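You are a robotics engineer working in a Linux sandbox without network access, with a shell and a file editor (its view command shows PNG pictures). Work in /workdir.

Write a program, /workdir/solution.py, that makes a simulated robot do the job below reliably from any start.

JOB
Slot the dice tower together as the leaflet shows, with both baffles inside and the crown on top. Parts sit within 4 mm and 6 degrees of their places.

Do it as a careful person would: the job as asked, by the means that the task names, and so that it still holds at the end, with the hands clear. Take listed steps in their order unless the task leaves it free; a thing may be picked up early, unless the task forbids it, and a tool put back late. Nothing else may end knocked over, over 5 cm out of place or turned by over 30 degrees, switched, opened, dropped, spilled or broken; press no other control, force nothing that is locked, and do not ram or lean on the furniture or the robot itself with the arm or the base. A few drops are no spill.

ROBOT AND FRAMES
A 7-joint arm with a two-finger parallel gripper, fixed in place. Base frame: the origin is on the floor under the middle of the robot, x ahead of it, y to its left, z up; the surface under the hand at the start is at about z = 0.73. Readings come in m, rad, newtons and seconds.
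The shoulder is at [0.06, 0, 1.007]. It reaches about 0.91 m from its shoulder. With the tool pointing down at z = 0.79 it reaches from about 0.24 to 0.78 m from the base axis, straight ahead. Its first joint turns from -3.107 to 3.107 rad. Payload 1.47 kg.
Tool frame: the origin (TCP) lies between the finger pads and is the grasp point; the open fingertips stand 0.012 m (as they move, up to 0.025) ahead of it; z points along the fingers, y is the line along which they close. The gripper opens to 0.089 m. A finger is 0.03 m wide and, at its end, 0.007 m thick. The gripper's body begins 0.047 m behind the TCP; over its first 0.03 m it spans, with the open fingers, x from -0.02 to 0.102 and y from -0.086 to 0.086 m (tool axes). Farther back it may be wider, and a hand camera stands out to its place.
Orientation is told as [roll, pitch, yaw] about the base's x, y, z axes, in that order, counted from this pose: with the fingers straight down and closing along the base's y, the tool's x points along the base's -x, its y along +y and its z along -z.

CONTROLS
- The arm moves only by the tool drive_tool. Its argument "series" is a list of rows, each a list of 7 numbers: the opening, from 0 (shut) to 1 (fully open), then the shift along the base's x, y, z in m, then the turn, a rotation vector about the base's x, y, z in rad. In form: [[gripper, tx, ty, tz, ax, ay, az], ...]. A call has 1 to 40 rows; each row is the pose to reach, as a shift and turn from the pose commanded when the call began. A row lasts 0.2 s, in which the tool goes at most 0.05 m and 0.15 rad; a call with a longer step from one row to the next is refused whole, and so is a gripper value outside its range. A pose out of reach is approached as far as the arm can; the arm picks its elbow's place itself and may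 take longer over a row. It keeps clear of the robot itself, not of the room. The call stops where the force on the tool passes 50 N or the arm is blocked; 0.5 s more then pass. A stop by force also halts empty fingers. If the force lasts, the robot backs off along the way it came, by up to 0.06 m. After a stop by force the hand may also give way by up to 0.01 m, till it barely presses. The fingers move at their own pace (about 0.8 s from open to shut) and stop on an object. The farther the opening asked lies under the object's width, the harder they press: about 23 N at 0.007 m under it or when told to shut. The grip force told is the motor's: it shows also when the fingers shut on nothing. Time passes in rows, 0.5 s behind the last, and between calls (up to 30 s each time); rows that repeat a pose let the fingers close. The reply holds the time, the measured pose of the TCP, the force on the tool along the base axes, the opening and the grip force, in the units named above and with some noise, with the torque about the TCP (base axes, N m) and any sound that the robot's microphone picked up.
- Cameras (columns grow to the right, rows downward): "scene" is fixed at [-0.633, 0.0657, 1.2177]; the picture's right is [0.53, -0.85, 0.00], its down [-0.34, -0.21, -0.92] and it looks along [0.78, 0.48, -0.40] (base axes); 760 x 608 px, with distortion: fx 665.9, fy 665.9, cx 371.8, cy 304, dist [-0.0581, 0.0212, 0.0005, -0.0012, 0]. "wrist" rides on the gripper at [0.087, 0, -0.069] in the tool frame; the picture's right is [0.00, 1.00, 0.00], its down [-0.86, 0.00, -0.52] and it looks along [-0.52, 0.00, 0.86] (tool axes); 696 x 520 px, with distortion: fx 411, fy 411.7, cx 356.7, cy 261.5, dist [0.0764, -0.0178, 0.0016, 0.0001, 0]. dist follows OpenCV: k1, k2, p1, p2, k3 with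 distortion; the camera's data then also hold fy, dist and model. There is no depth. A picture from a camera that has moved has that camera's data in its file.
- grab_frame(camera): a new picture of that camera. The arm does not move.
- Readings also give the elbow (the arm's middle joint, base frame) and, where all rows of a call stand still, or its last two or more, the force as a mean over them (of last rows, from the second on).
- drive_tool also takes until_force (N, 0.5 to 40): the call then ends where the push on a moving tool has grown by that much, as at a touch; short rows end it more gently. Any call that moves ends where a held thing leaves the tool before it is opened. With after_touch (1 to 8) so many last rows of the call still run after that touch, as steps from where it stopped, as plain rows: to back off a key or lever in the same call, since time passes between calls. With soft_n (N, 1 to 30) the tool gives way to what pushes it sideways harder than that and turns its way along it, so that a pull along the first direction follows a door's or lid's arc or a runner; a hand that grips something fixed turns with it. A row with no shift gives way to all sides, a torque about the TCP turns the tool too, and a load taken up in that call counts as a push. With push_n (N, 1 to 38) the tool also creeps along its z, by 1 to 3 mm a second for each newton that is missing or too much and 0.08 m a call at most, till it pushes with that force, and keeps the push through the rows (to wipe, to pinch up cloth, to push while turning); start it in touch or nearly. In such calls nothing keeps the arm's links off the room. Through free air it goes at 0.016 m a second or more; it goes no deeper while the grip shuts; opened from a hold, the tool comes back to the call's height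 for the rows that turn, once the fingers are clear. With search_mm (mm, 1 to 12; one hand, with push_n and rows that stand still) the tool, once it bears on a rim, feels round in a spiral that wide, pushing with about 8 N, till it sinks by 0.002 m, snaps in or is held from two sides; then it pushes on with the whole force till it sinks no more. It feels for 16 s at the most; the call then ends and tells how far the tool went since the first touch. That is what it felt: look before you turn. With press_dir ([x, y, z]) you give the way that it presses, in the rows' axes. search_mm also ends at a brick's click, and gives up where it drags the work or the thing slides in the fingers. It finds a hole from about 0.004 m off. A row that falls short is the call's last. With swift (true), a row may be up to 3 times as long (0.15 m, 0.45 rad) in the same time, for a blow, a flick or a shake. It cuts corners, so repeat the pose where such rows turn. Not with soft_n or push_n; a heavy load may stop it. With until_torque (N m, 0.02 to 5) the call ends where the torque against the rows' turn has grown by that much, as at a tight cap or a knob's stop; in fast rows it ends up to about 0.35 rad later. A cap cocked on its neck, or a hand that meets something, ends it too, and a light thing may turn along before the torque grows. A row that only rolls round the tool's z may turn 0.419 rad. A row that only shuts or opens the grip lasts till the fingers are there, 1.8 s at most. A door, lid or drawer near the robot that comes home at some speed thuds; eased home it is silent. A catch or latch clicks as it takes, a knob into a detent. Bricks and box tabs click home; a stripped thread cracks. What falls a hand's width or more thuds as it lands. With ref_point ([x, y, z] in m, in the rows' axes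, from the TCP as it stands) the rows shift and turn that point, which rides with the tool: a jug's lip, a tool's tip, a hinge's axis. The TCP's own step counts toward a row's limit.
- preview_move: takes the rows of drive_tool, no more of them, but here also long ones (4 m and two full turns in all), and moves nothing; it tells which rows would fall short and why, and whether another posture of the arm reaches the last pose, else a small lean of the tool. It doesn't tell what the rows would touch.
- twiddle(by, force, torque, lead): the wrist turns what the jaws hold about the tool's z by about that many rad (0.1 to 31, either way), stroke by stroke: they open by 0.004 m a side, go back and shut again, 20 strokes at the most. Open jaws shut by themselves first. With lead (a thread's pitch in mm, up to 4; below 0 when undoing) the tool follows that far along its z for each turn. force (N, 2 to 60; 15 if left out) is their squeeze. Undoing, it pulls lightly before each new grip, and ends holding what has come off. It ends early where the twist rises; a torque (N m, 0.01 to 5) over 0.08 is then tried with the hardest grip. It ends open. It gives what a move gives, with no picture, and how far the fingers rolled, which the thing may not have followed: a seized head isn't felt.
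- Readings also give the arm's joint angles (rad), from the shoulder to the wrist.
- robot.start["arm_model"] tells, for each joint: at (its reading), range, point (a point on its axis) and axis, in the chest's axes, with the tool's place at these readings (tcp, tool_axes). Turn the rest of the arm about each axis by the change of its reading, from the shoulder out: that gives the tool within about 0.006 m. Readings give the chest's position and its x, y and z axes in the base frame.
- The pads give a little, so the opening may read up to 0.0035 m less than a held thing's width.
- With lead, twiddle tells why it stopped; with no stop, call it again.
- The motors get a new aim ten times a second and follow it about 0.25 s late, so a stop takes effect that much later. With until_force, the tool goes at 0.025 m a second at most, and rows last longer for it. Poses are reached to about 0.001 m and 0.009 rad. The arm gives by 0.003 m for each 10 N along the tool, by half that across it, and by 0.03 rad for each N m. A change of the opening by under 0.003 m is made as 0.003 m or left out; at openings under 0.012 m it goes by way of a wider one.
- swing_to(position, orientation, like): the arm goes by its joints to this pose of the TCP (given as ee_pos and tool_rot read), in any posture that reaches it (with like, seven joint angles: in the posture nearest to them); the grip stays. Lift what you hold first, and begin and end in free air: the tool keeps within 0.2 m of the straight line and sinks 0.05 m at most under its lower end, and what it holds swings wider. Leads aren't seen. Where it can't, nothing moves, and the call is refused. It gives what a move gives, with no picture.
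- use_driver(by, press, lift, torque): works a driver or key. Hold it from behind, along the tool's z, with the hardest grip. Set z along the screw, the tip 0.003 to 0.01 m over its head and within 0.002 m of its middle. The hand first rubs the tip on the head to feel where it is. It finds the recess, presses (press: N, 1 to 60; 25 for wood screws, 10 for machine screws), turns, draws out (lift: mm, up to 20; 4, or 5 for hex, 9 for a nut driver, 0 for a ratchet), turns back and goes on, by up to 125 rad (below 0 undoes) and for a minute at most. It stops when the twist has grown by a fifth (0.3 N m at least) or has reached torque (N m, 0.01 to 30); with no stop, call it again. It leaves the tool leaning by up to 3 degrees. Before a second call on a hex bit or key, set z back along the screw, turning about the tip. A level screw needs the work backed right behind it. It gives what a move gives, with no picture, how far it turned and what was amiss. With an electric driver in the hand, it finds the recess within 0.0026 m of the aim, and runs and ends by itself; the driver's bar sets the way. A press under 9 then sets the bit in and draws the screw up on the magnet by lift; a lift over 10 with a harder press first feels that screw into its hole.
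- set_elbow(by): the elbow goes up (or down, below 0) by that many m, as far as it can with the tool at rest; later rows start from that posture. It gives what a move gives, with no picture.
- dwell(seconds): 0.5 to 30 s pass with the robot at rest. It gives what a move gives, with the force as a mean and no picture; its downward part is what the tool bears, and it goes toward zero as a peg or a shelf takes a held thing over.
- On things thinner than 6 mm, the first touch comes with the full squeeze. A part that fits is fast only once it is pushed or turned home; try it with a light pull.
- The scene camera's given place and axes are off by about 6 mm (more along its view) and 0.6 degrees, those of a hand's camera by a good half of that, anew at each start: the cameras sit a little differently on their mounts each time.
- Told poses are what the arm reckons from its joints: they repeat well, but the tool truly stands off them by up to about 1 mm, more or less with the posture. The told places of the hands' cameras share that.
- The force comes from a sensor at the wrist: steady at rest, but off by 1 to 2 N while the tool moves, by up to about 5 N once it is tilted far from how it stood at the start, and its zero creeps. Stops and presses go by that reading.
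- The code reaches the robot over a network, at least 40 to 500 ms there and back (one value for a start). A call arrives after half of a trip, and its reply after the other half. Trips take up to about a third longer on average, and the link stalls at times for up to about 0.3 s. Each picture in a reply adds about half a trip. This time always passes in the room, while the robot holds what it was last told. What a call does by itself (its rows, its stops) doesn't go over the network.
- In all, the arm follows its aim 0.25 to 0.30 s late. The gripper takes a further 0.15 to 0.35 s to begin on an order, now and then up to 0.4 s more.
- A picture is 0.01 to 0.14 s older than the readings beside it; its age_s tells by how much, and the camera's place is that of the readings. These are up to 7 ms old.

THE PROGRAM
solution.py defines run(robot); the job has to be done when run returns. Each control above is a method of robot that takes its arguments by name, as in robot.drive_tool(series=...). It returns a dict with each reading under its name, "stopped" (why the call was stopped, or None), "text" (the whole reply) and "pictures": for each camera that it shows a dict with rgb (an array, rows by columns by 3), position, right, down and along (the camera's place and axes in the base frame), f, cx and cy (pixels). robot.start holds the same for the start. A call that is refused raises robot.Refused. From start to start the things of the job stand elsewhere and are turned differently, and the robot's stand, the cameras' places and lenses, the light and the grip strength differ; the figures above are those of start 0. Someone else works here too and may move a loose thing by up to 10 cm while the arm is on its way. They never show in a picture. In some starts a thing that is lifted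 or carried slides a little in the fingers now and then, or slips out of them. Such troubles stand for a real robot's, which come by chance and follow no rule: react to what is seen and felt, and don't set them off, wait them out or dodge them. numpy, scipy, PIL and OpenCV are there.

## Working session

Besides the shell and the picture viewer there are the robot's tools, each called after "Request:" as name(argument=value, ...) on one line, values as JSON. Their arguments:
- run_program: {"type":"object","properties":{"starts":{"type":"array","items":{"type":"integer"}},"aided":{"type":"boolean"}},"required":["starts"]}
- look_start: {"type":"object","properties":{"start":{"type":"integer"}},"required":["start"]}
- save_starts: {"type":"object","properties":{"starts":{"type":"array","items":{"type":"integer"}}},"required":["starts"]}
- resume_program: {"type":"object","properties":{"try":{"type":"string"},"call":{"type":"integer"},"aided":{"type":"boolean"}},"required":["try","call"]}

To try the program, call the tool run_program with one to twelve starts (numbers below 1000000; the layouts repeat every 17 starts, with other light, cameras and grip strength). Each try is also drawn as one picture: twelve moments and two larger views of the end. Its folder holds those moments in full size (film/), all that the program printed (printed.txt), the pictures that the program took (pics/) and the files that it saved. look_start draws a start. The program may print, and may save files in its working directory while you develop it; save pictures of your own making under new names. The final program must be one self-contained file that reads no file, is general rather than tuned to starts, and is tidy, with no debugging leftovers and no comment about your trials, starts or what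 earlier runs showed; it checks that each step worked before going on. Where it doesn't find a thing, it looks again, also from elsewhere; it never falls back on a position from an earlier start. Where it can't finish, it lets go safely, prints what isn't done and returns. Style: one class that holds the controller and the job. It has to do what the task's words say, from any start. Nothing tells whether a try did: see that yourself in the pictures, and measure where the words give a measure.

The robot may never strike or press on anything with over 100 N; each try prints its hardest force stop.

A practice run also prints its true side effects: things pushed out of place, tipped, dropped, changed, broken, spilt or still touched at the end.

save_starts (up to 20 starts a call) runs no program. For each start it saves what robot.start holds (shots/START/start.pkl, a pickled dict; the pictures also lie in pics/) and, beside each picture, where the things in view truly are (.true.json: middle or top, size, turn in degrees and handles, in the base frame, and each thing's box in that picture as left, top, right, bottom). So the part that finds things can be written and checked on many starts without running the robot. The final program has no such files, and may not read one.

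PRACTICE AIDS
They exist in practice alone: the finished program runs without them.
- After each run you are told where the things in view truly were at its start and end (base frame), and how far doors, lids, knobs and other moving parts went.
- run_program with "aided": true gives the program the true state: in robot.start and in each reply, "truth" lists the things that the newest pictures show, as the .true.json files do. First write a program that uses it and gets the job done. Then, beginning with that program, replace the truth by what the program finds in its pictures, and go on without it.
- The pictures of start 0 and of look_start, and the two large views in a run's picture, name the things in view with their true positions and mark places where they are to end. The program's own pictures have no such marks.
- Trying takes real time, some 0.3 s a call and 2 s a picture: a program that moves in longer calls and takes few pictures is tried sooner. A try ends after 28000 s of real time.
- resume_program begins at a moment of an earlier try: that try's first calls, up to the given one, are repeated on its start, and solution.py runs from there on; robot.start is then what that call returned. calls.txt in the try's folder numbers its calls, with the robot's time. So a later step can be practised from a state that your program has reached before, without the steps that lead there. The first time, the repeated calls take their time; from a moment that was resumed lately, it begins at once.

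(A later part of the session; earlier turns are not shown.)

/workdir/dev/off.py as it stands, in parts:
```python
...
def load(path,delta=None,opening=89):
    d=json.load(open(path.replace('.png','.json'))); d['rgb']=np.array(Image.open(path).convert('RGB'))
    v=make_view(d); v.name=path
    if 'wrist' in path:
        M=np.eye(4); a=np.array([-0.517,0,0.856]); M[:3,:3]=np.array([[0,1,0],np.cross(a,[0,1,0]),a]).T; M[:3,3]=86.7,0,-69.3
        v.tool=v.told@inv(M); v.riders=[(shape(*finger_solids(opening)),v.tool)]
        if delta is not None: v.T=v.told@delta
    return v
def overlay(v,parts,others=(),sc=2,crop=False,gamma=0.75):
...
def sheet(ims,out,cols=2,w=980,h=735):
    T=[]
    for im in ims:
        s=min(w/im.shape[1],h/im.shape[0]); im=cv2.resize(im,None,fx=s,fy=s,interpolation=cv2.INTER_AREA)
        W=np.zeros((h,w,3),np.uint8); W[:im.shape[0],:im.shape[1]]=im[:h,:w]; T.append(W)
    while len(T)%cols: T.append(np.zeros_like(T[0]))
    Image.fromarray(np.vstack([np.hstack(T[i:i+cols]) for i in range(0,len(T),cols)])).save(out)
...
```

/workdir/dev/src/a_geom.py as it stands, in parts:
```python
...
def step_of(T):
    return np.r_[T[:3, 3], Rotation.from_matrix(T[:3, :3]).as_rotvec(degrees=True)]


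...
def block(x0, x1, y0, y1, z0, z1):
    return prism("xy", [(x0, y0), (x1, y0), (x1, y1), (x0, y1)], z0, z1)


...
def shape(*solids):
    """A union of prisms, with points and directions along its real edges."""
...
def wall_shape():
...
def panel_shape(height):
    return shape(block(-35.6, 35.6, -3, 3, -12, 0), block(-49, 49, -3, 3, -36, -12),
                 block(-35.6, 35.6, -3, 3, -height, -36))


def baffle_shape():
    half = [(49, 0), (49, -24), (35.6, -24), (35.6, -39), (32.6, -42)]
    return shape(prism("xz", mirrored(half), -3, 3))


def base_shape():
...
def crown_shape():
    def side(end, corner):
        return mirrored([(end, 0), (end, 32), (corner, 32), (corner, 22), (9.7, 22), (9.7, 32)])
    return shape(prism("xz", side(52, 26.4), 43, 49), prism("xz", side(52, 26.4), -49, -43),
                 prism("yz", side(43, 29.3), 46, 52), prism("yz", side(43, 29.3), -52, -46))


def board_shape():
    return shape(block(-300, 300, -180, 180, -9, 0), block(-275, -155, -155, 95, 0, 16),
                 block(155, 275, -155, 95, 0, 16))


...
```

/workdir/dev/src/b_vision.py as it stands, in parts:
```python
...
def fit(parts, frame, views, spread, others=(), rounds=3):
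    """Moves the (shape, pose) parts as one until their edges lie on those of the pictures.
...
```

```bash
cd /workdir; grep -v truth runs/006_start3/printed.txt | cut -c1-230 | sed -e 's/joints allow a turn about the tool.s z of//' | head -150
```

```text
> survey [] cpu 0
  #1 t2 rows 3  pos [258.6, 354.7, 1010.8] F [-0.1, 0.0, -0.2] M [0.0, -0.02, 0.0] w 88.8 J [1.1, -0.2, -0.0, 2.2, -0.0, 1.2, -2.1] : [5.236, -1.047]
  #2 t10 rows 37  pos [138.2, 493.7, 1108.3] F [0.5, 0.1, 0.3] M [-0.02, 0.1, 0.0] w 88.8 J [1.0, 0.0, 0.5, 1.6, -0.2, 1.4, 1.4] : [1.571, -4.363]
  #4 t14 rows 14  pos [26.4, 465.2, 1134.5] F [0.9, 0.9, 0.6] M [-0.08, 0.17, -0.08] w 88.8 J [1.4, 0.3, 0.6, 1.3, -0.5, 2.0, 2.4] : [0.698, -5.76]
  #6 t19 rows 11  pos [173.8, 365.6, 1070.3] F [0.0, 0.0, -0.2] M [0.01, 0.0, 0.0] w 88.8 J [1.0, -0.3, 0.2, 2.1, 0.1, 1.4, 2.0] : [1.396, -5.236]
  #8 t26 rows 27  pos [53.5, 366.5, 1069.9] F [0.1, 0.3, -0.3] M [-0.04, 0.03, 0.01] w 88.8 J [1.5, -0.4, 0.0, 2.1, 0.0, 1.4, -0.1] : [3.491, -3.142]
  #9 t32 rows 26  pos [-54.1, 366.0, 1069.9] F [0.0, 0.0, -0.1] M [0.0, 0.03, 0.0] w 88.8 J [2.0, -0.3, -0.1, 2.1, -0.0, 1.4, -2.0] : [5.236, -1.047]
  #11 t37 rows 15  pos [-17.1, 493.6, 1107.9] F [-0.4, -0.8, -0.7] M [0.12, -0.03, -0.03] w 88.8 J [1.8, 0.0, -0.2, 1.6, 0.2, 1.4, -1.4] : [4.363, -1.571]
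    fit0 survey ['board'] v[3, 5, 7, 10, 12] share 0.55 n 1816 step [4.22, 0.87, -0.57, -0.0, 0.04, 1.31]
    fit1 survey ['board', 'left side wall', 'right side wall', 'upper baffle', 'lower baffle', 'blue end panel', 'red end panel'] v[3, 5, 7, 10, 12] share 0.72 n 6126 step [-2.46, -0.1, -0.17, 0.07, 0.07, -0.01]
    fit2 find ['base'] v[3, 5, 7, 10, 12] share 0.73 n 4325 step [0.94, 1.02, 1.46, 0.0, -0.01, -0.76]
    fit3 find ['base'] v[3, 5, 7, 10, 12] share 0.74 n 4325 step [-0.03, -0.08, 0.25, -0.0, -0.0, -0.01]
    fit4 find ['base'] v[3, 5, 7, 10, 12] share 0.31 n 4252 step [-0.77, 1.03, 0.16, -0.0, -0.0, 0.08]
    fit5 find ['base'] v[3, 5, 7, 10, 12] share 0.31 n 4252 step [0.7, -0.24, 0.23, -0.0, 0.0, -0.5]
    fit6 find ['base'] v[3, 5, 7, 10, 12] share 0.25 n 4208 step [2.43, -1.05, 0.24, -0.0, 0.0, 1.45]
    fit7 find ['base'] v[3, 5, 7, 10, 12] share 0.25 n 4223 step [1.62, -0.28, 0.27, -0.0, 0.0, -0.24]
    fit8 find ['crown'] v[3, 5, 7, 10, 12] share 0.85 n 2933 step [-0.33, 1.48, 0.54, 0.3, -0.01, 0.79]
    fit9 find ['crown'] v[3, 5, 7, 10, 12] share 0.85 n 2933 step [0.0, 0.01, 0.01, 0.01, -0.01, 0.0]
    fit10 find ['crown'] v[3, 5, 7, 10, 12] share 0.54 n 2901 step [-1.59, -2.84, 0.06, -0.59, -0.38, 0.87]
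    fit11 find ['crown'] v[3, 5, 7, 10, 12] share 0.54 n 2886 step [-0.01, -0.02, 0.0, -0.03, 0.02, 0.01]
    fit12 find ['crown'] v[3, 5, 7, 10, 12] share 0.34 n 2886 step [0.15, 2.45, 2.15, 1.68, -4.83, 6.34]
    fit13 find ['crown'] v[3, 5, 7, 10, 12] share 0.54 n 2920 step [-2.45, 0.83, -1.83, -0.63, 4.54, 4.38]
    fit14 find ['crown'] v[3, 5, 7, 10, 12] share 0.86 n 2933 step [0.57, -1.38, 0.57, -0.26, 0.0, 10.78]
    fit15 find ['crown'] v[3, 5, 7, 10, 12] share 0.85 n 2933 step [0.02, -0.03, -0.02, -0.05, -0.02, 0.01]
    fit16 find ['crown'] v[3, 5, 7, 10, 12] share 0.86 n 2928 step [-1.14, -1.28, 0.6, 0.2, -0.05, -15.17]
    fit17 find ['crown'] v[3, 5, 7, 10, 12] share 0.85 n 2917 step [-0.0, 0.05, -0.05, 0.1, 0.0, -0.03]
    fit18 find ['crown'] v[3, 5, 7, 10, 12] share 0.33 n 2857 step [2.7, 2.54, 1.15, -1.96, -1.33, 1.43]
    fit19 find ['crown'] v[3, 5, 7, 10, 12] share 0.32 n 2888 step [-0.09, -2.42, 1.57, 4.27, -0.58, 2.1]
      board [61.8, 480.7, 738.3, -0.7, 0.1, 0.1] 
      base [62.7, 535.6, 740.0, -0.8, -0.0, 0.0] 
      crown [46.3, 341.1, 738.8, -171.2, 0.0, -0.3] 
> site_base [] cpu 10
> choose_grip ['base'] cpu 11
     grasp [-58.0, 0.0, 52.0, -360.0, 0.0, 0.0] goal [62.5, 535.6, 738.3, 165.3, -0.1, -0.0]
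> take ['base'] cpu 11
  #13 t50 rows 3  pos [-17.2, 493.4, 1107.9] F [-0.4, -0.6, -0.4] M [0.09, -0.04, -0.03] w 86.1 J [1.8, 0.0, -0.2, 1.6, 0.2, 1.4, -1.4] : [4.363, -1.571]
  #14 t58 rows 37  pos [3.9, 536.2, 847.1] F [0.1, -0.2, -0.2] M [0.03, 0.01, 0.01] w 86.1 J [2.0, 0.4, -0.4, 1.9, 0.2, 0.9, 1.6] : [0.698, -4.887]
    fit20 take ['base'] v[15] share 0.66 n 506 step [-0.32, -1.19, -0.48, 0.03, -0.03, 0.07]
  #16 t61 rows 4  pos [4.3, 535.0, 832.9] F [-0.1, -0.2, 0.0] M [0.05, -0.01, 0.0] w 86.1 J [2.0, 0.4, -0.4, 1.9, 0.2, 0.8, 1.6] : [0.524, -5.411]
  #17 t64 rows 10 5 pos [4.9, 535.6, 792.0] F [0.1, -0.2, 0.2] M [0.04, 0.02, 0.0] w 86.1 J [2.0, 0.5, -0.3, 2.0, 0.2, 0.7, 1.5] : [0.0, -5.411]
     arrived [0.57, -0.53, -0.55, -0.21, -0.33, -0.32]
  #18 t66 rows 3  pos [4.9, 535.2, 791.8] F [0.1, -0.4, -0.1] M [0.28, 0.03, -0.13] w 64.0 J [2.0, 0.5, -0.3, 2.0, 0.2, 0.7, 1.5] : [0.0, -5.411]
  #19 t70 rows 15  pos [4.9, 535.4, 841.5] F [-0.3, -0.3, -4.9] M [0.05, 0.13, 0.01] w 64.0 J [2.0, 0.4, -0.3, 1.9, 0.2, 0.8, 1.6] : [0.698, -4.887]
    fit21 measure_load ['base'] v[20] share 0.53 n 323 step [0.75, 0.41, -0.22, -0.26, 0.09, 0.18]
  #21 t77 rows 23  pos [28.5, 476.0, 851.4] F [-0.1, 0.0, -4.6] M [-0.18, -0.01, 0.0] w 64.0 J [1.8, 0.2, -0.1, 2.2, 0.0, 0.8, -0.0] : [3.142, -3.142]
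  #22 t82 rows 22  pos [119.7, 520.5, 839.4] F [-0.2, -0.1, -4.8] M [-0.02, -0.2, 0.0] w 64.0 J [1.5, 0.3, -0.1, 2.0, 0.0, 0.8, -1.5] : [4.189, -1.745]
    fit22 measure_load ['base'] v[23] share 0.64 n 345 step [-0.19, 0.19, 0.57, 0.34, 0.35, 0.02]
  #24 t86 rows 9 8 pos [119.3, 520.2, 802.8] F [-0.1, 0.1, -4.7] M [-0.06, -0.18, -0.01] w 64.0 J [1.6, 0.4, -0.1, 2.0, 0.1, 0.7, -1.5] : [3.142, -2.269]
     arrived [-0.33, 0.14, -0.24, 0.24, -0.08, -0.17]
  #25 t88 rows 9 8 pos [118.4, 520.5, 791.6] F [-0.3, -1.2, 0.0] M [-0.24, 0.0, 0.03] w 64.0 J [1.6, 0.4, -0.1, 2.0, 0.1, 0.7, -1.5] : [2.967, -2.269]
     arrived [0.61, 0.2, -1.54, -0.1, 0.15, 0.23]
> let_go [] cpu 12
  #26 t91 rows 3  pos [118.3, 520.0, 791.6] F [0.1, 0.0, -0.1] M [-0.01, 0.01, 0.03] w 85.5 J [1.6, 0.4, -0.1, 2.0, 0.1, 0.7, -1.5] : [2.967, -2.269]
  #27 t95 rows 14  pos [118.3, 520.3, 850.1] F [-0.1, -0.3, -0.4] M [0.05, -0.01, 0.01] w 85.5 J [1.5, 0.3, -0.1, 2.0, 0.0, 0.8, -1.4] : [4.538, -1.745]
     arrived [0.36, 0.43, 1.5, -0.0, -0.0, 0.0]
> inspect_tower [] cpu 12
  #28 t100 rows 16  pos [30.4, 468.8, 918.5] F [0.0, 0.5, 0.1] M [-0.07, 0.01, 0.0] w 85.5 J [1.6, -0.0, 0.1, 2.3, -0.2, 0.8, -2.1] : [5.061, -0.873]
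  #30 t107 rows 29  pos [84.4, 467.1, 918.7] F [-0.6, -0.1, 0.1] M [0.02, -0.08, 0.0] w 85.5 J [1.4, -0.1, 0.1, 2.3, 0.0, 0.7, 0.1] : [2.967, -3.142]
  #31 t114 rows 29  pos [136.4, 464.6, 918.3] F [-0.2, -0.3, -0.5] M [0.06, -0.02, -0.01] w 85.5 J [1.2, -0.0, 0.1, 2.3, 0.2, 0.8, 2.1] : [0.873, -5.061]
    fit23 inspect_tower ['base'] v[29, 32] share 0.66 n 1647 step [0.99, 0.74, 0.43, 0.07, 0.06, 0.01]
      board [61.8, 480.7, 738.3, -0.7, 0.1, 0.1] 
      base [60.7, 535.9, 740.0, 165.1, -0.2, -0.1] 
      crown [46.3, 341.1, 738.8, -171.2, 0.0, -0.3] 
> set_part ['left side wall'] cpu 12
> choose_grip ['left side wall'] cpu 12
     grasp [0.0, 0.0, -4.0, 180.0, 0.0, -0.0] goal [124.6, 559.0, 961.8, 165.1, -0.2, -0.1]
> take ['left side wall'] cpu 13
  #33 t117 rows 3  pos [136.4, 464.6, 918.3] F [-0.5, -0.2, -0.1] M [0.02, -0.06, -0.01] w 18.2 J [1.2, -0.0, 0.1, 2.3, 0.2, 0.8, 2.1] : [0.873, -5.061]
  #34 t124 rows 25  pos [-32.5, 528.9, 982.7] F [-0.4, -0.5, -0.2] M [0.06, -0.03, -0.01] w 18.2 J [1.5, 0.2, 0.3, 1.8, -0.0, 1.1, 0.3] : [2.793, -3.491]
  #35 t129 rows 24  pos [-151.5, 562.9, 1000.4] F [-0.1, -0.1, 0.0] M [0.01, -0.01, 0.02] w 18.2 J [1.5, 0.5, 0.6, 1.3, -0.3, 1.4, -1.0] : [4.189, -2.269]
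    fit24 take ['left side wall'] v[36] share 0.77 n 186 step [0.37, -0.63, -0.02, 0.13, -0.02, 0.24]
  #37 t132 rows 4  pos [-151.3, 562.4, 985.9] F [0.0, 0.2, -0.1] M [-0.02, 0.01, 0.0] w 18.2 J [1.5, 0.5, 0.6, 1.4, -0.3, 1.3, -1.0] : [4.189, -2.269]
  #38 t135 rows 10 5 pos [-151.2, 562.6, 944.7] F [0.1, 0.1, 0.4] M [-0.02, 0.02, 0.0] w 18.2 J [1.5, 0.5, 0.6, 1.5, -0.3, 1.2, -1.0] : [3.665, -2.269]
     arrived [-0.27, 0.22, 0.04, -0.09, -0.08, -0.28]
  #39 t137 rows 3  pos [-151.1, 562.5, 944.9] F [0.0, -0.6, 0.3] M [-0.04, -0.02, 0.01] w 5.9 J [1.5, 0.5, 0.6, 1.5, -0.3, 1.2, -1.0] : [3.665, -2.269]
  #40 t140 rows 10  pos [-151.0, 562.6, 974.9] F [-0.3, 0.0, -0.7] M [0.01, -0.02, -0.01] w 5.9 J [1.5, 0.5, 0.6, 1.4, -0.3, 1.3, -1.0] : [4.014, -2.269]
    fit25 measure_load ['left side wall'] v[41] share 0.74 n 176 step [-0.17, 0.58, 0.34, 0.04, -0.26, 0.11]
  #42 t147 rows 27  pos [-12.5, 576.4, 1039.6] F [-0.3, -0.4, -0.7] M [0.05, -0.04, 0.0] w 5.9 J [1.5, 0.4, 0.3, 1.4, -0.1, 1.4, 0.2] : [2.967, -3.491]
  #43 t154 rows 26  pos [125.1, 559.2, 1028.1] F [-0.2, -0.1, -0.7] M [0.02, -0.03, 0.01] w 5.9 J [1.4, 0.3, 0.0, 1.5, -0.0, 1.4, 1.7] : [1.396, -4.887]
> align ['left side wall'] cpu 13
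    fit26 measure_load ['left side wall'] v[44] share 0.71 n 177 step [0.1, 0.02, -0.07, -0.16, 0.03, -0.0]
    fit27 align ['base'] v[44] share 0.76 n 657 step [0.08, 0.41, -0.1, 0.02, 0.01, 0.02]
  #45 t156 rows 6  pos [124.5, 559.2, 1020.5] F [0.0, -0.1, -0.5] M [0.03, 0.02, 0.0] w 5.9 J [1.4, 0.3, 0.0, 1.5, -0.0, 1.3, 1.7] : [1.396, -4.887]
  #46 t164 rows 32 3 pos [124.5, 559.2, 983.9] F [-0.1, 0.2, -0.7] M [-0.02, 0.0, 0.01] w 5.9 J [1.4, 0.3, 0.0, 1.6, -0.0, 1.2, 1.7] : [1.396, -4.887]
     arrived [-0.18, -0.05, 0.08, 0.06, 0.2, 0.32]
> align ['left side wall'] cpu 13
    fit28 measure_load ['left side wall'] v[47] share 0.75 n 177 step [0.08, -0.02, -0.03, 0.0, -0.05, 0.03]
    fit29 align ['base'] v[47] share 0.83 n 604 step [0.2, -0.01, -0.06, 0.01, 0.01, 0.0]
  #48 t166 rows 3  pos [124.5, 559.2, 983.8] F [0.1, -0.3, -0.7] M [0.03, 0.02, 0.0] w 5.9 J [1.4, 0.3, 0.0, 1.6, -0.0, 1.2, 1.7] : [1.396, -4.887]
  #49 t172 rows 23 3 pos [124.3, 558.9, 957.3] F [0.5, 0.2, -1.1] M [0.0, -0.11, 0.0] w 5.9 J [1.4, 0.3, 0.0, 1.7, -0.0, 1.2, 1.7] : [1.396, -4.887]
     arrived [0.09, 0.3, 0.58, -0.27, -0.09, -0.16]
> let_go [] cpu 14
  #50 t174 rows 3  pos [124.3, 558.9, 957.4] F [-0.2, -0.4, -0.3] M [0.07, -0.03, 0.0] w 18.2 J [1.4, 0.3, 0.0, 1.7, -0.0, 1.2, 1.7] : [1.396, -4.887]
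  #51 t177 rows 11  pos [124.7, 559.0, 1003.4] F [-0.4, 0.1, -0.4] M [-0.02, -0.06, -0.01] w 18.2 J [1.4, 0.3, 0.0, 1.6, -0.0, 1.3, 1.7] : [1.396, -4.887]
> inspect_tower [] cpu 14
  #52 t183 rows 25  pos [82.8, 503.8, 1022.1] F [0.0, 0.1, -0.2] M [-0.01, 0.0, 0.0] w 18.2 J [1.3, 0.0, 0.3, 1.9, -0.1, 1.2, -0.4] : [3.316, -2.618]
  #53 t189 rows 24  pos [45.1, 454.5, 1038.2] F [0.4, 0.2, 0.2] M [-0.02, 0.06, 0.01] w 18.2 J [1.5, -0.2, 0.2, 2.1, -0.1, 1.1, -2.2] : [5.411, -0.873]
  #55 t197 rows 29  pos [107.8, 447.9, 1038.3] F [-0.3, -0.5, -0.3] M [0.06, -0.04, 0.01] w 18.2 J [1.2, -0.2, 0.2, 2.1, 0.1, 1.1, 0.0] : [3.142, -3.142]
  #56 t204 rows 29  pos [168.4, 442.0, 1038.8] F [-0.3, -0.5, -0.4] M [0.08, -0.04, -0.02] w 18.2 J [0.9, -0.2, 0.4, 2.1, 0.2, 1.1, 2.1] : [0.873, -5.236]
    fit30 inspect_tower ['base'] v[54, 57] share 0.68 n 1561 step [0.09, -1.09, 0.31, -0.0, 0.02, 0.06]
    fit31 inspect_tower ['left side wall'] v[54, 57] share 0.65 n 661 step [0.76, 1.13, -0.08, 0.06, 0.15, -0.58]
      board [61.8, 480.7, 738.3, -0.7, 0.1, 0.1] 
      base [60.6, 536.5, 740.1, 165.2, -0.2, -0.0] 
      left side wall [123.3, 558.9, 961.9, 164.6, -0.0, 0.0] [0.8, 1.1, -0.1, 0.1, 0.1, -0.6]
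      crown [46.3, 341.1, 738.8, -171.2, 0.0, -0.3] 
> set_part ['right side wall'] cpu 14
> choose_grip ['right side wall'] cpu 14
     grasp [0.0, 0.0, -4.0, 180.0, 0.0, -0.0] goal [104.4, 484.4, 961.9, 165.2, -0.2, -0.0]
> take ['right side wall'] cpu 14
  #58 t206 rows 3  pos [168.3, 442.0, 1038.8] F [-0.5, -0.4, -0.5] M [0.07, -0.06, -0.03] w 18.2 J [0.9, -0.2, 0.4, 2.1, 0.2, 1.1, 2.1] : [0.873, -5.236]
  #59 t212 rows 25  pos [226.2, 503.6, 1017.7] F [-0.2, -0.3, -0.2] M [0.05, -0.02, -0.01] w 18.2 J [0.9, 0.1, 0.4, 1.8, 0.0, 1.2, 0.0] : [2.967, -3.142]
  #60 t218 rows 24  pos [278.5, 557.6, 998.9] F [0.1, 0.0, 0.0] M [0.02, 0.02, 0.0] w 18.2 J [0.9, 0.5, 0.5, 1.4, -0.2, 1.3, -1.8] : [5.061, -1.396]
    fit32 take ['right side wall'] v[61] share 0.84 n 186 step [0.47, 0.95, 0.04, -0.03, -0.02, -0.12]
  #62 t221 rows 4  pos [278.7, 558.6, 985.5] F [0.0, -0.2, -0.2] M [0.02, 0.01, 0.01] w 18.2 J [0.9, 0.5, 0.5, 1.4, -0.2, 1.3, -1.8] : [5.061, -1.396]
  #63 t224 rows 10 5 pos [278.6, 558.5, 943.8] F [0.2, -0.2, 0.0] M [0.04, 0.04, 0.0] w 18.2 J [0.8, 0.5, 0.5, 1.5, -0.2, 1.2, -1.8] : [5.061, -1.396]
     arrived [0.01, -0.22, 0.2, -0.07, 0.14, -0.12]
  #64 t226 rows 3  pos [278.6, 558.6, 944.1] F [0.3, -0.5, 0.2] M [-0.01, 0.04, 0.02] w 5.9 J [0.8, 0.5, 0.5, 1.5, -0.2, 1.2, -1.8] : [5.061, -1.396]
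  #65 t229 rows 10  pos [278.4, 558.7, 974.6] F [-0.1, -0.3, -0.7] M [0.04, 0.0, 0.0] w 5.9 J [0.8, 0.5, 0.5, 1.4, -0.2, 1.3, -1.8] : [5.061, -1.396]
    fit33 measure_load ['right side wall'] v[66] share 0.74 n 174 step [-0.12, 0.55, -0.57, 0.02, -0.14, 0.14]
  #67 t240 rows 27  pos [238.9, 510.6, 1063.1] F [0.0, -0.1, -0.9] M [0.01, -0.01, 0.01] w 5.9 J [1.0, 0.2, 0.3, 1.5, -0.1, 1.4, -0.2] : [3.316, -2.793]
  #68 t246 rows 27  pos [105.0, 485.5, 1027.4] F [-0.1, -0.5, -0.9] M [0.08, -0.01, 0.0] w 5.9 J [1.2, 0.0, 0.3, 1.8, -0.0, 1.3, 1.7] : [1.222, -4.712]
> align ['right side wall'] cpu 18
    fit34 measure_load ['right side wall'] v[69] share 0.73 n 172 step [0.08, 0.02, -0.12, -0.14, 0.0, -0.06]
    fit35 align ['base'] v[69] share 0.85 n 497 step [-0.25, 1.1, -0.19, 0.03, 0.03, -0.1]
  #70 t249 rows 6  pos [104.5, 483.0, 1019.5] F [0.3, -0.1, -0.9] M [0.01, 0.04, 0.01] w 5.9 J [1.2, 0.0, 0.3, 1.9, -0.0, 1.3, 1.7] : [1.222, -4.712]
  #71 t257 rows 32 3 pos [104.7, 484.5, 982.5] F [0.2, -0.1, -0.9] M [0.03, 0.04, 0.0] w 5.9 J [1.2, 0.0, 0.3, 1.9, -0.0, 1.2, 1.8] : [1.222, -4.712]
     arrived [-0.02, -0.74, 0.55, -0.24, -0.17, 0.26]
> align ['right side wall'] cpu 18
    fit36 measure_load ['right side wall'] v[72] share 0.71 n 173 step [0.07, -0.01, -0.06, 0.01, 0.0, 0.02]
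    fit37 align ['base'] v[72] share 0.78 n 486 step [0.13, -0.0, -0.14, 0.0, 0.02, 0.03]
  #73 t259 rows 3  pos [103.8, 483.9, 983.6] F [0.0, -0.3, -0.9] M [0.06, 0.02, 0.01] w 5.9 J [1.2, 0.0, 0.3, 1.9, -0.0, 1.2, 1.7] : [1.222, -4.712]
  #74 t265 rows 24 3 pos [104.2, 483.0, 956.7] F [0.2, 0.0, -0.7] M [-0.02, 0.03, 0.02] w 5.9 J [1.2, 0.1, 0.3, 2.0, -0.0, 1.1, 1.8] : [1.222, -4.712]
     arrived [0.14, 0.84, 0.15, 0.17, 0.16, -0.21]
> let_go [] cpu 19
  #75 t267 rows 3  pos [104.2, 482.9, 956.6] F [-0.2, 0.0, -0.1] M [0.01, -0.02, 0.01] w 18.2 J [1.2, 0.1, 0.3, 2.0, -0.0, 1.1, 1.8] : [1.222, -4.712]
  #76 t270 rows 11  pos [104.6, 483.2, 1001.3] F [0.4, -0.1, -0.4] M [0.02, 0.08, 0.0] w 18.2 J [1.2, 0.0, 0.3, 1.9, -0.0, 1.2, 1.7] : [1.222, -4.712]
> inspect_tower [] cpu 19
  #77 t276 rows 25  pos [72.8, 468.2, 1021.2] F [0.3, -0.3, -0.2] M [0.04, 0.06, 0.01] w 18.2 J [1.2, -0.1, 0.4, 2.0, -0.1, 1.2, -0.4] : [3.316, -2.618]
  #78 t282 rows 24  pos [46.3, 454.6, 1039.1] F [0.4, -0.1, -0.1] M [0.01, 0.06, 0.02] w 18.2 J [1.3, -0.2, 0.3, 2.1, -0.1, 1.1, -2.2] : [5.411, -0.873]
  #80 t290 rows 29  pos [108.0, 448.1, 1038.1] F [0.0, -0.3, 0.0] M [0.04, -0.01, -0.01] w 18.2 J [1.0, -0.2, 0.4, 2.1, 0.1, 1.1, -0.0] : [3.316, -3.142]
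  #81 t297 rows 29  pos [168.3, 442.1, 1038.7] F [-0.2, -0.2, -0.3] M [0.03, -0.02, 0.0] w 18.2 J [0.7, -0.2, 0.5, 2.1, 0.3, 1.2, 2.1] : [1.047, -5.236]
    fit38 inspect_tower ['base'] v[79, 82] share 0.78 n 963 step [0.07, -0.84, 0.6, -0.02, -0.01, -0.12]
    fit39 inspect_tower ['left side wall'] v[79, 82] share 0.69 n 601 step [0.9, 0.47, -0.98, -0.41, -0.24, -0.37]
    fit40 inspect_tower ['right side wall'] v[79, 82] share 0.62 n 672 step [0.59, 0.35, -0.38, -0.04, -0.19, 0.05]
    fit41 measure_walls ['left side wall', 'right side wall'] v[79, 82] share 0.65 n 1275 step [0.32, 0.62, 0.26, -0.0, -0.03, -0.04]
      board [61.8, 480.7, 738.3, -0.7, 0.1, 0.1] 
      base [60.8, 536.1, 740.3, 165.0, -0.1, -0.0] 
      left side wall [123.5, 559.1, 961.2, 164.6, -0.4, -0.4] [0.9, 0.5, -1.0, -0.4, -0.2, -0.4]
      right side wall [103.6, 483.8, 961.8, 165.0, -0.3, -0.1] [0.6, 0.3, -0.4, -0.0, -0.2, 0.1]
      crown [46.3, 341.1, 738.8, -171.2, 0.0, -0.3] 
```

```bash
cd /workdir; cat > dev/fv.py <<'E'
# view saved fits: fv.py RUN k [k...]   (k = fit index; append r to redo the fit with the present code)
import pickle,os
exec(open('/workdir/dev/off.py').read())
SH={'board':board_shape(),'base':base_shape(),'crown':crown_shape(),'blue end panel':panel_shape(187),'red end panel':panel_shape(135),'leaflet':shape(block(-330,330,220,450,0,130))}
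for a in('left','right'): SH[a+' side wall']=wall_shape()
for a in('upper','lower'): SH[a+' baffle']=baffle_shape()
_c={}
def getfit(run,k):
    run=glob.glob(f'/workdir/runs/{run}*')[0]
    if run not in _c: _c[run]=pickle.load(open(run+'/fits.pkl','rb'))
    f=dict(_c[run]['fits'][k]); V=[]
    for w in f['views']:
        v=load(f"{run}/pics/{w['n']:03d}_wrist.png"); v.T=w['T']; v.tool=w['tool']; v.riders=w['riders']; V.append(v)
    f['views']=V
    for key in('parts','others'): f[key]=[(SH[n],T) for n,T in f[key] if n]
    return f
if __name__=='__main__':
    ims=[]
    for k in sys.argv[2:]:
        f=getfit(sys.argv[1],int(k.rstrip('r'))); M=f['motion']
        if k.endswith('r'):
            r=fit(f['parts'],f['frame'],f['views'],f['spread'],f['others'],**f['kw']); M=r.motion
            print(k,round(r.share,2),r.count,np.round(step_of(inv(f['frame'])@M@f['frame']),2))
        for v in f['views']: ims.append(overlay(v,[(s,M@T) for s,T in f['parts']],f['others'],sc=3,crop=True))
    n=len(ims); sheet(ims,'/workdir/pics/a.png',*((n,900,800) if n<=2 else (3,640,600) if n!=4 else (2,850,640)))
E
python3 dev/fv.py 006_start8 23
```

```text
Traceback (most recent call last):
  File "/workdir/dev/fv.py", line 20, in <module>
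    f=getfit(sys.argv[1],int(k.rstrip('r'))); M=f['motion']
  File "/workdir/dev/fv.py", line 13, in getfit
    v=load(f"{run}/pics/{w['n']:03d}_wrist.png"); v.T=w['T']; v.tool=w['tool']; v.riders=w['riders']; V.append(v)
  File "<string>", line 6, in load
FileNotFoundError: [Errno 2] No such file or directory: '/workdir/runs/006_start8/pics/030_wrist.json'
```

View /workdir/pics/a.png

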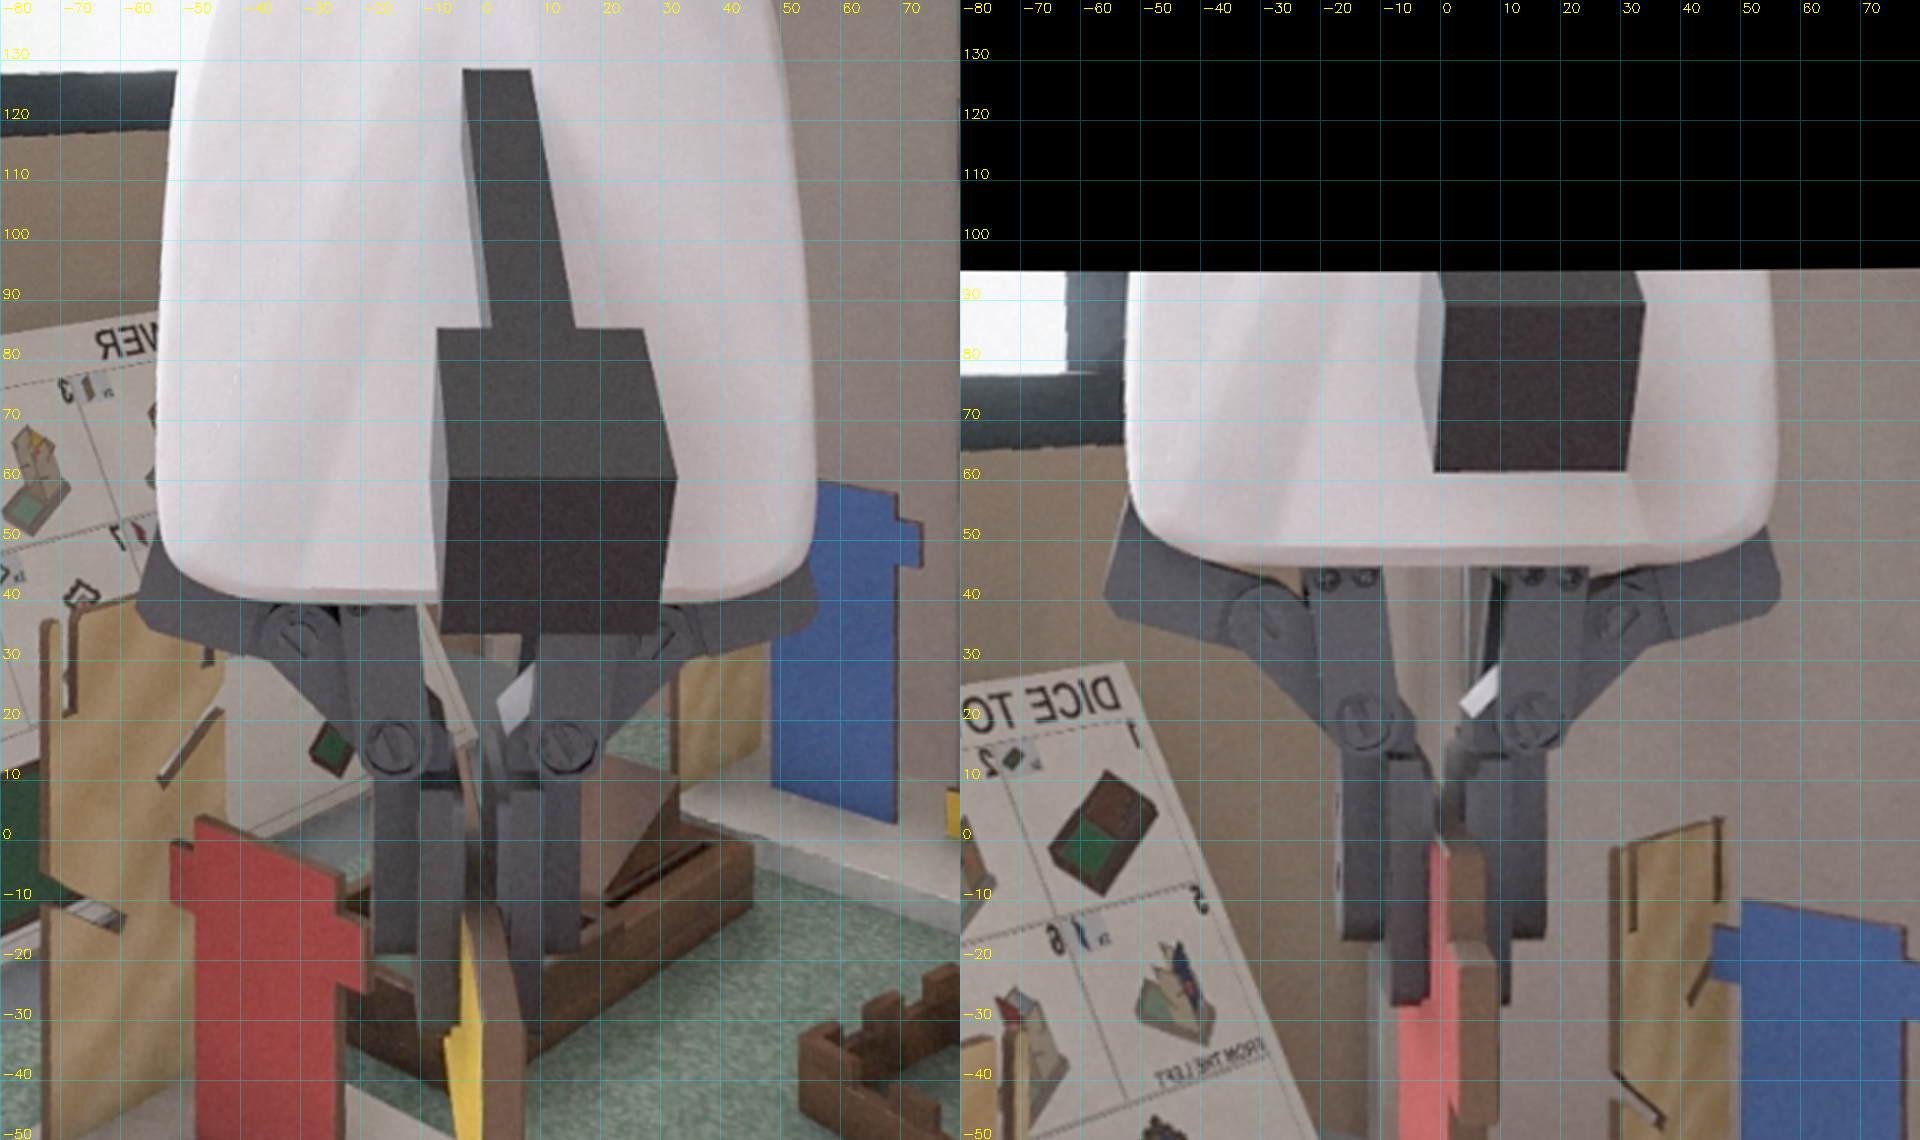

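```bash
cd /workdir; ls; ls dev dev/src runs; wc -l dev/src/*; cat dev/mk.sh; cat dev/src/a_geom.py
```

```text
dev
pics
runs
shots
solution.py
start0
dev:
ba.py
cam.py
explore_base.py
fv.py
lay.py
mk.sh
mock.py
mont.py
o1.py
off.py
s1.py
s2.py
s3.py
s4.py
shape.py
src
sub.py
t1.py
t2.py
t3.py
t4.py

dev/src:
a_geom.py
b_vision.py
c_arm.py
d_job.py
z_dev.py

runs:
002_start12
003_start7
004_start12
005_start11
006_start11
006_start3
006_start8
  205 dev/src/a_geom.py
  231 dev/src/b_vision.py
  114 dev/src/c_arm.py
  390 dev/src/d_job.py
   65 dev/src/z_dev.py
 1005 total
#!/bin/bash
cd /workdir/dev/src
if [ "$1" = final ]; then cat a_geom.py b_vision.py c_arm.py d_job.py > /workdir/solution.py
else cat a_geom.py b_vision.py c_arm.py d_job.py z_dev.py $1 > /workdir/solution.py; fi
python3 -m py_compile /workdir/solution.py && rm -rf /workdir/__pycache__
"""Slots the dice tower together: walls, baffles, end panels and crown, in the leaflet's order.

Lengths are in mm and angles in degrees; poses are 4 x 4 matrices in the robot's base frame.
Things are found by fitting their known shapes to the hand camera's pictures.
"""
import itertools
from types import SimpleNamespace

import cv2
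import numpy as np
from numpy.linalg import inv, norm
from scipy.optimize import least_squares
from scipy.sparse.csgraph import dijkstra
from scipy.spatial.transform import Rotation

TABLE, FELT = 730.0, 739.0
SHOULDER = np.array([60.0, 0.0, 1007.0])
DOWN = np.diag([-1.0, 1.0, -1.0])
UP = np.array([0.0, 0.0, 1.0])
SLOPE = 35.0
TOWER_X, WALL_Y, GROOVE_Z, WALL_HEIGHT = -55.0, 39.0, 12.0, 210.0
SLOT_ENDS = {-1: (-9.3, 134.1), 1: (9.3, 85.6)}


# ---------------------------------------------------------------- geometry

def pose(x=0.0, y=0.0, z=0.0, yaw=0.0, pitch=0.0, roll=0.0):
    T = np.eye(4)
    T[:3, :3] = Rotation.from_euler("ZYX", [yaw, pitch, roll], degrees=True).as_matrix()
    T[:3, 3] = x, y, z
    return T


def nudge(step):
    """The pose of a shift and a rotation vector."""
    T = pose(*step[:3])
    T[:3, :3] = Rotation.from_rotvec(step[3:], degrees=True).as_matrix()
    return T


def step_of(T):
    return np.r_[T[:3, 3], Rotation.from_matrix(T[:3, :3]).as_rotvec(degrees=True)]


def apart(A, B):
    """Distance and angle between two poses."""
    step = step_of(inv(A) @ B)
    return norm(step[:3]), norm(step[3:])


def carry(T, points):
    return points @ T[:3, :3].T + T[:3, 3]


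def heading(vector):
    return np.degrees(np.arctan2(vector[1], vector[0]))


def wrap(angle):
    return (angle + 180.0) % 360.0 - 180.0


def cross2(a, b):
    return a[..., 0] * b[..., 1] - a[..., 1] * b[..., 0]


def prism(plane, outline, low, high):
    """An outline in the plane 'xy', 'xz' or 'yz', drawn out along the third axis."""
    axes = {"xy": [0, 1, 2], "xz": [0, 2, 1], "yz": [1, 2, 0]}[plane]
    return SimpleNamespace(axes=axes, outline=np.array(outline, float), low=low, high=high)


def block(x0, x1, y0, y1, z0, z1):
    return prism("xy", [(x0, y0), (x1, y0), (x1, y1), (x0, y1)], z0, z1)


def mirrored(half):
    return list(half) + [(-u, v) for u, v in reversed(half)]


def corners(solid):
    """The corners of a prism's two faces."""
    faces = [np.c_[solid.outline, np.full(len(solid.outline), w)] for w in (solid.low, solid.high)]
    return np.array(faces)[..., np.argsort(solid.axes)]


def pierced(solid, starts, ends):
    """Which of the segments pass through the prism."""
    a, d = starts[:, solid.axes], (ends - starts)[:, solid.axes] + [1e-7, 2e-7, 3e-7]
    faces = (np.array([[solid.low], [solid.high]]) - a[:, 2]) / d[:, 2]
    enter, leave = faces.min(0).clip(0, None), faces.max(0).clip(None, 1)
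    hits = enter < leave
    sides = np.roll(solid.outline, -1, 0) - solid.outline
    gap, d = solid.outline - a[hits, None, :2], d[hits, None, :2]
    skew = cross2(d, sides)
    along, on_side = cross2(gap, sides) / skew, cross2(gap, d) / skew
    ahead = (on_side >= 0) & (on_side < 1) & (along > enter[hits, None])
    hits[hits] = (ahead.sum(1) % 2 == 1) | (ahead & (along < leave[hits, None])).any(1)
    return hits


def inside(solids, points):
    return np.any([pierced(solid, points, points) for solid in solids], axis=0)


def bounds(solid):
    points = corners(solid).reshape(-1, 3)
    return np.array([points.min(0), points.max(0)])


def skin(boxes, spacing=10.0):
    """Points all over the faces of the boxes."""
    points = []
    for low, high in boxes:
        axes = [np.linspace(a, b, int((b - a) / spacing) + 2) for a, b in zip(low, high)]
        grid = np.stack(np.meshgrid(*axes), -1).reshape(-1, 3)
        points.append(grid[((grid == low) | (grid == high)).any(1)])
    return np.vstack(points)


def shape(*solids):
    """A union of prisms, with points and directions along its real edges."""
    points, tangents = [], []
    for solid in solids:
        faces = corners(solid)
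        starts = np.vstack([faces[0], faces[1], faces[0]])
        ends = np.vstack([*np.roll(faces, -1, 1), faces[1]])
        for a, b in zip(starts, ends):
            length = norm(b - a)
            if length > 4.5:
                count = int(np.clip(length / 3, 4, 30))
                points.append(a + np.outer((np.arange(count) + 1) / (count + 1), b - a))
                tangents.append(np.tile((b - a) / length, (count, 1)))
    points, tangents = np.vstack(points), np.vstack(tangents)
    across = np.cross(tangents, [0.31, 0.57, 0.76])
    across *= 0.3 / norm(across, axis=1, keepdims=True)
    filled = sum(inside(solids, points + np.cos(a) * across + np.sin(a) * np.cross(tangents, across))
                 for a in np.arange(16) * np.pi / 8)
    real = (filled != 8) & (filled != 16)
    boxes = np.array([bounds(solid) for solid in solids])
    return SimpleNamespace(solids=solids, points=points[real], tangents=tangents[real], boxes=boxes,
                           hull=np.array([boxes[:, 0].min(0), boxes[:, 1].max(0)]))


# ---------------------------------------------------------------- the things of the job
# A plate's frame lies in the middle of its top edge, with y across its thickness and z up.

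def wall_shape():
    def flank(side):
        x, z = abs(SLOT_ENDS[side][0]), SLOT_ENDS[side][1]
        slot = [(35.7, 19.3), (32.0, 18.2), (2.0, -2.9), (-2.0, 2.9), (29.0, 24.6), (35.7, 32.0)]
        top = [(45, 208.5), (43.5, 210), (40, 210), (38.5, 208), (38.5, 174), (31.5, 174),
               (31.5, 208), (30, 210)]
        outline = [(45, 0)] + [(x + u, z + v) for u, v in slot] + top
        return [(side * u, v - WALL_HEIGHT) for u, v in outline]
    return shape(prism("xz", flank(1) + flank(-1)[::-1], -3, 3))


def panel_shape(height):
    return shape(block(-35.6, 35.6, -3, 3, -12, 0), block(-49, 49, -3, 3, -36, -12),
                 block(-35.6, 35.6, -3, 3, -height, -36))


def baffle_shape():
    half = [(49, 0), (49, -24), (35.6, -24), (35.6, -39), (32.6, -42)]
    return shape(prism("xz", mirrored(half), -3, 3))


def base_shape():
    grooved = [(56, 0), (56, 30), (44, 30), (42.3, 28), (42.3, 12), (35.7, 12), (35.7, 28), (34, 30)]
    tray = [(56, 0), (56, 34), (48, 34), (48, 12)]
    return shape(block(-112, -101, -56, 56, 0, 30), prism("yz", mirrored(grooved), -101, -9),
                 block(-9, 2, -56, 56, 0, 30), prism("yz", mirrored(tray), 2, 104),
                 block(104, 112, -56, 56, 0, 34),
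                 prism("xz", [(-84, 30), (-84, 66), (-15, 30)], -32.5, 32.5))


def crown_shape():
    def side(end, corner):
        return mirrored([(end, 0), (end, 32), (corner, 32), (corner, 22), (9.7, 22), (9.7, 32)])
    return shape(prism("xz", side(52, 26.4), 43, 49), prism("xz", side(52, 26.4), -49, -43),
                 prism("yz", side(43, 29.3), 46, 52), prism("yz", side(43, 29.3), -52, -46))


def board_shape():
    return shape(block(-300, 300, -180, 180, -9, 0), block(-275, -155, -155, 95, 0, 16),
                 block(155, 275, -155, 95, 0, 16))


def finger_solids(opening):
    pad, tip = opening / 2, 26 - 13 * (opening / 89) ** 2
    links = ((16, pad, pad + 7, tip - 39, tip), (16, pad + 7, pad + 15, tip - 39, tip - 11),
             (16, pad + 2, pad + 21, -50, tip - 39), (8, pad + 21, pad + 31, -50, tip - 48),
             (8, pad + 31, 55 + pad * 0.7, -62, tip - 58))
    return [block(-x, x, *sorted((side * y0, side * y1)), z0, z1)
            for side in (-1, 1) for x, y0, y1, z0, z1 in links]


def hand_solids(opening):
    """The gripper with its camera, and the wrist behind it, in the tool's frame."""
    return finger_solids(opening) + [
        block(-29, 29, -54, 54, -85, -45), block(-35, 35, -53, 53, -150, -85),
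        block(-58, -36, -18, 18, -122, -78), block(76, 112, -14, 14, -102, -63),
        block(36, 90, -6, 6, -135, -98), block(-42, 42, -42, 42, -290, -150)]
```

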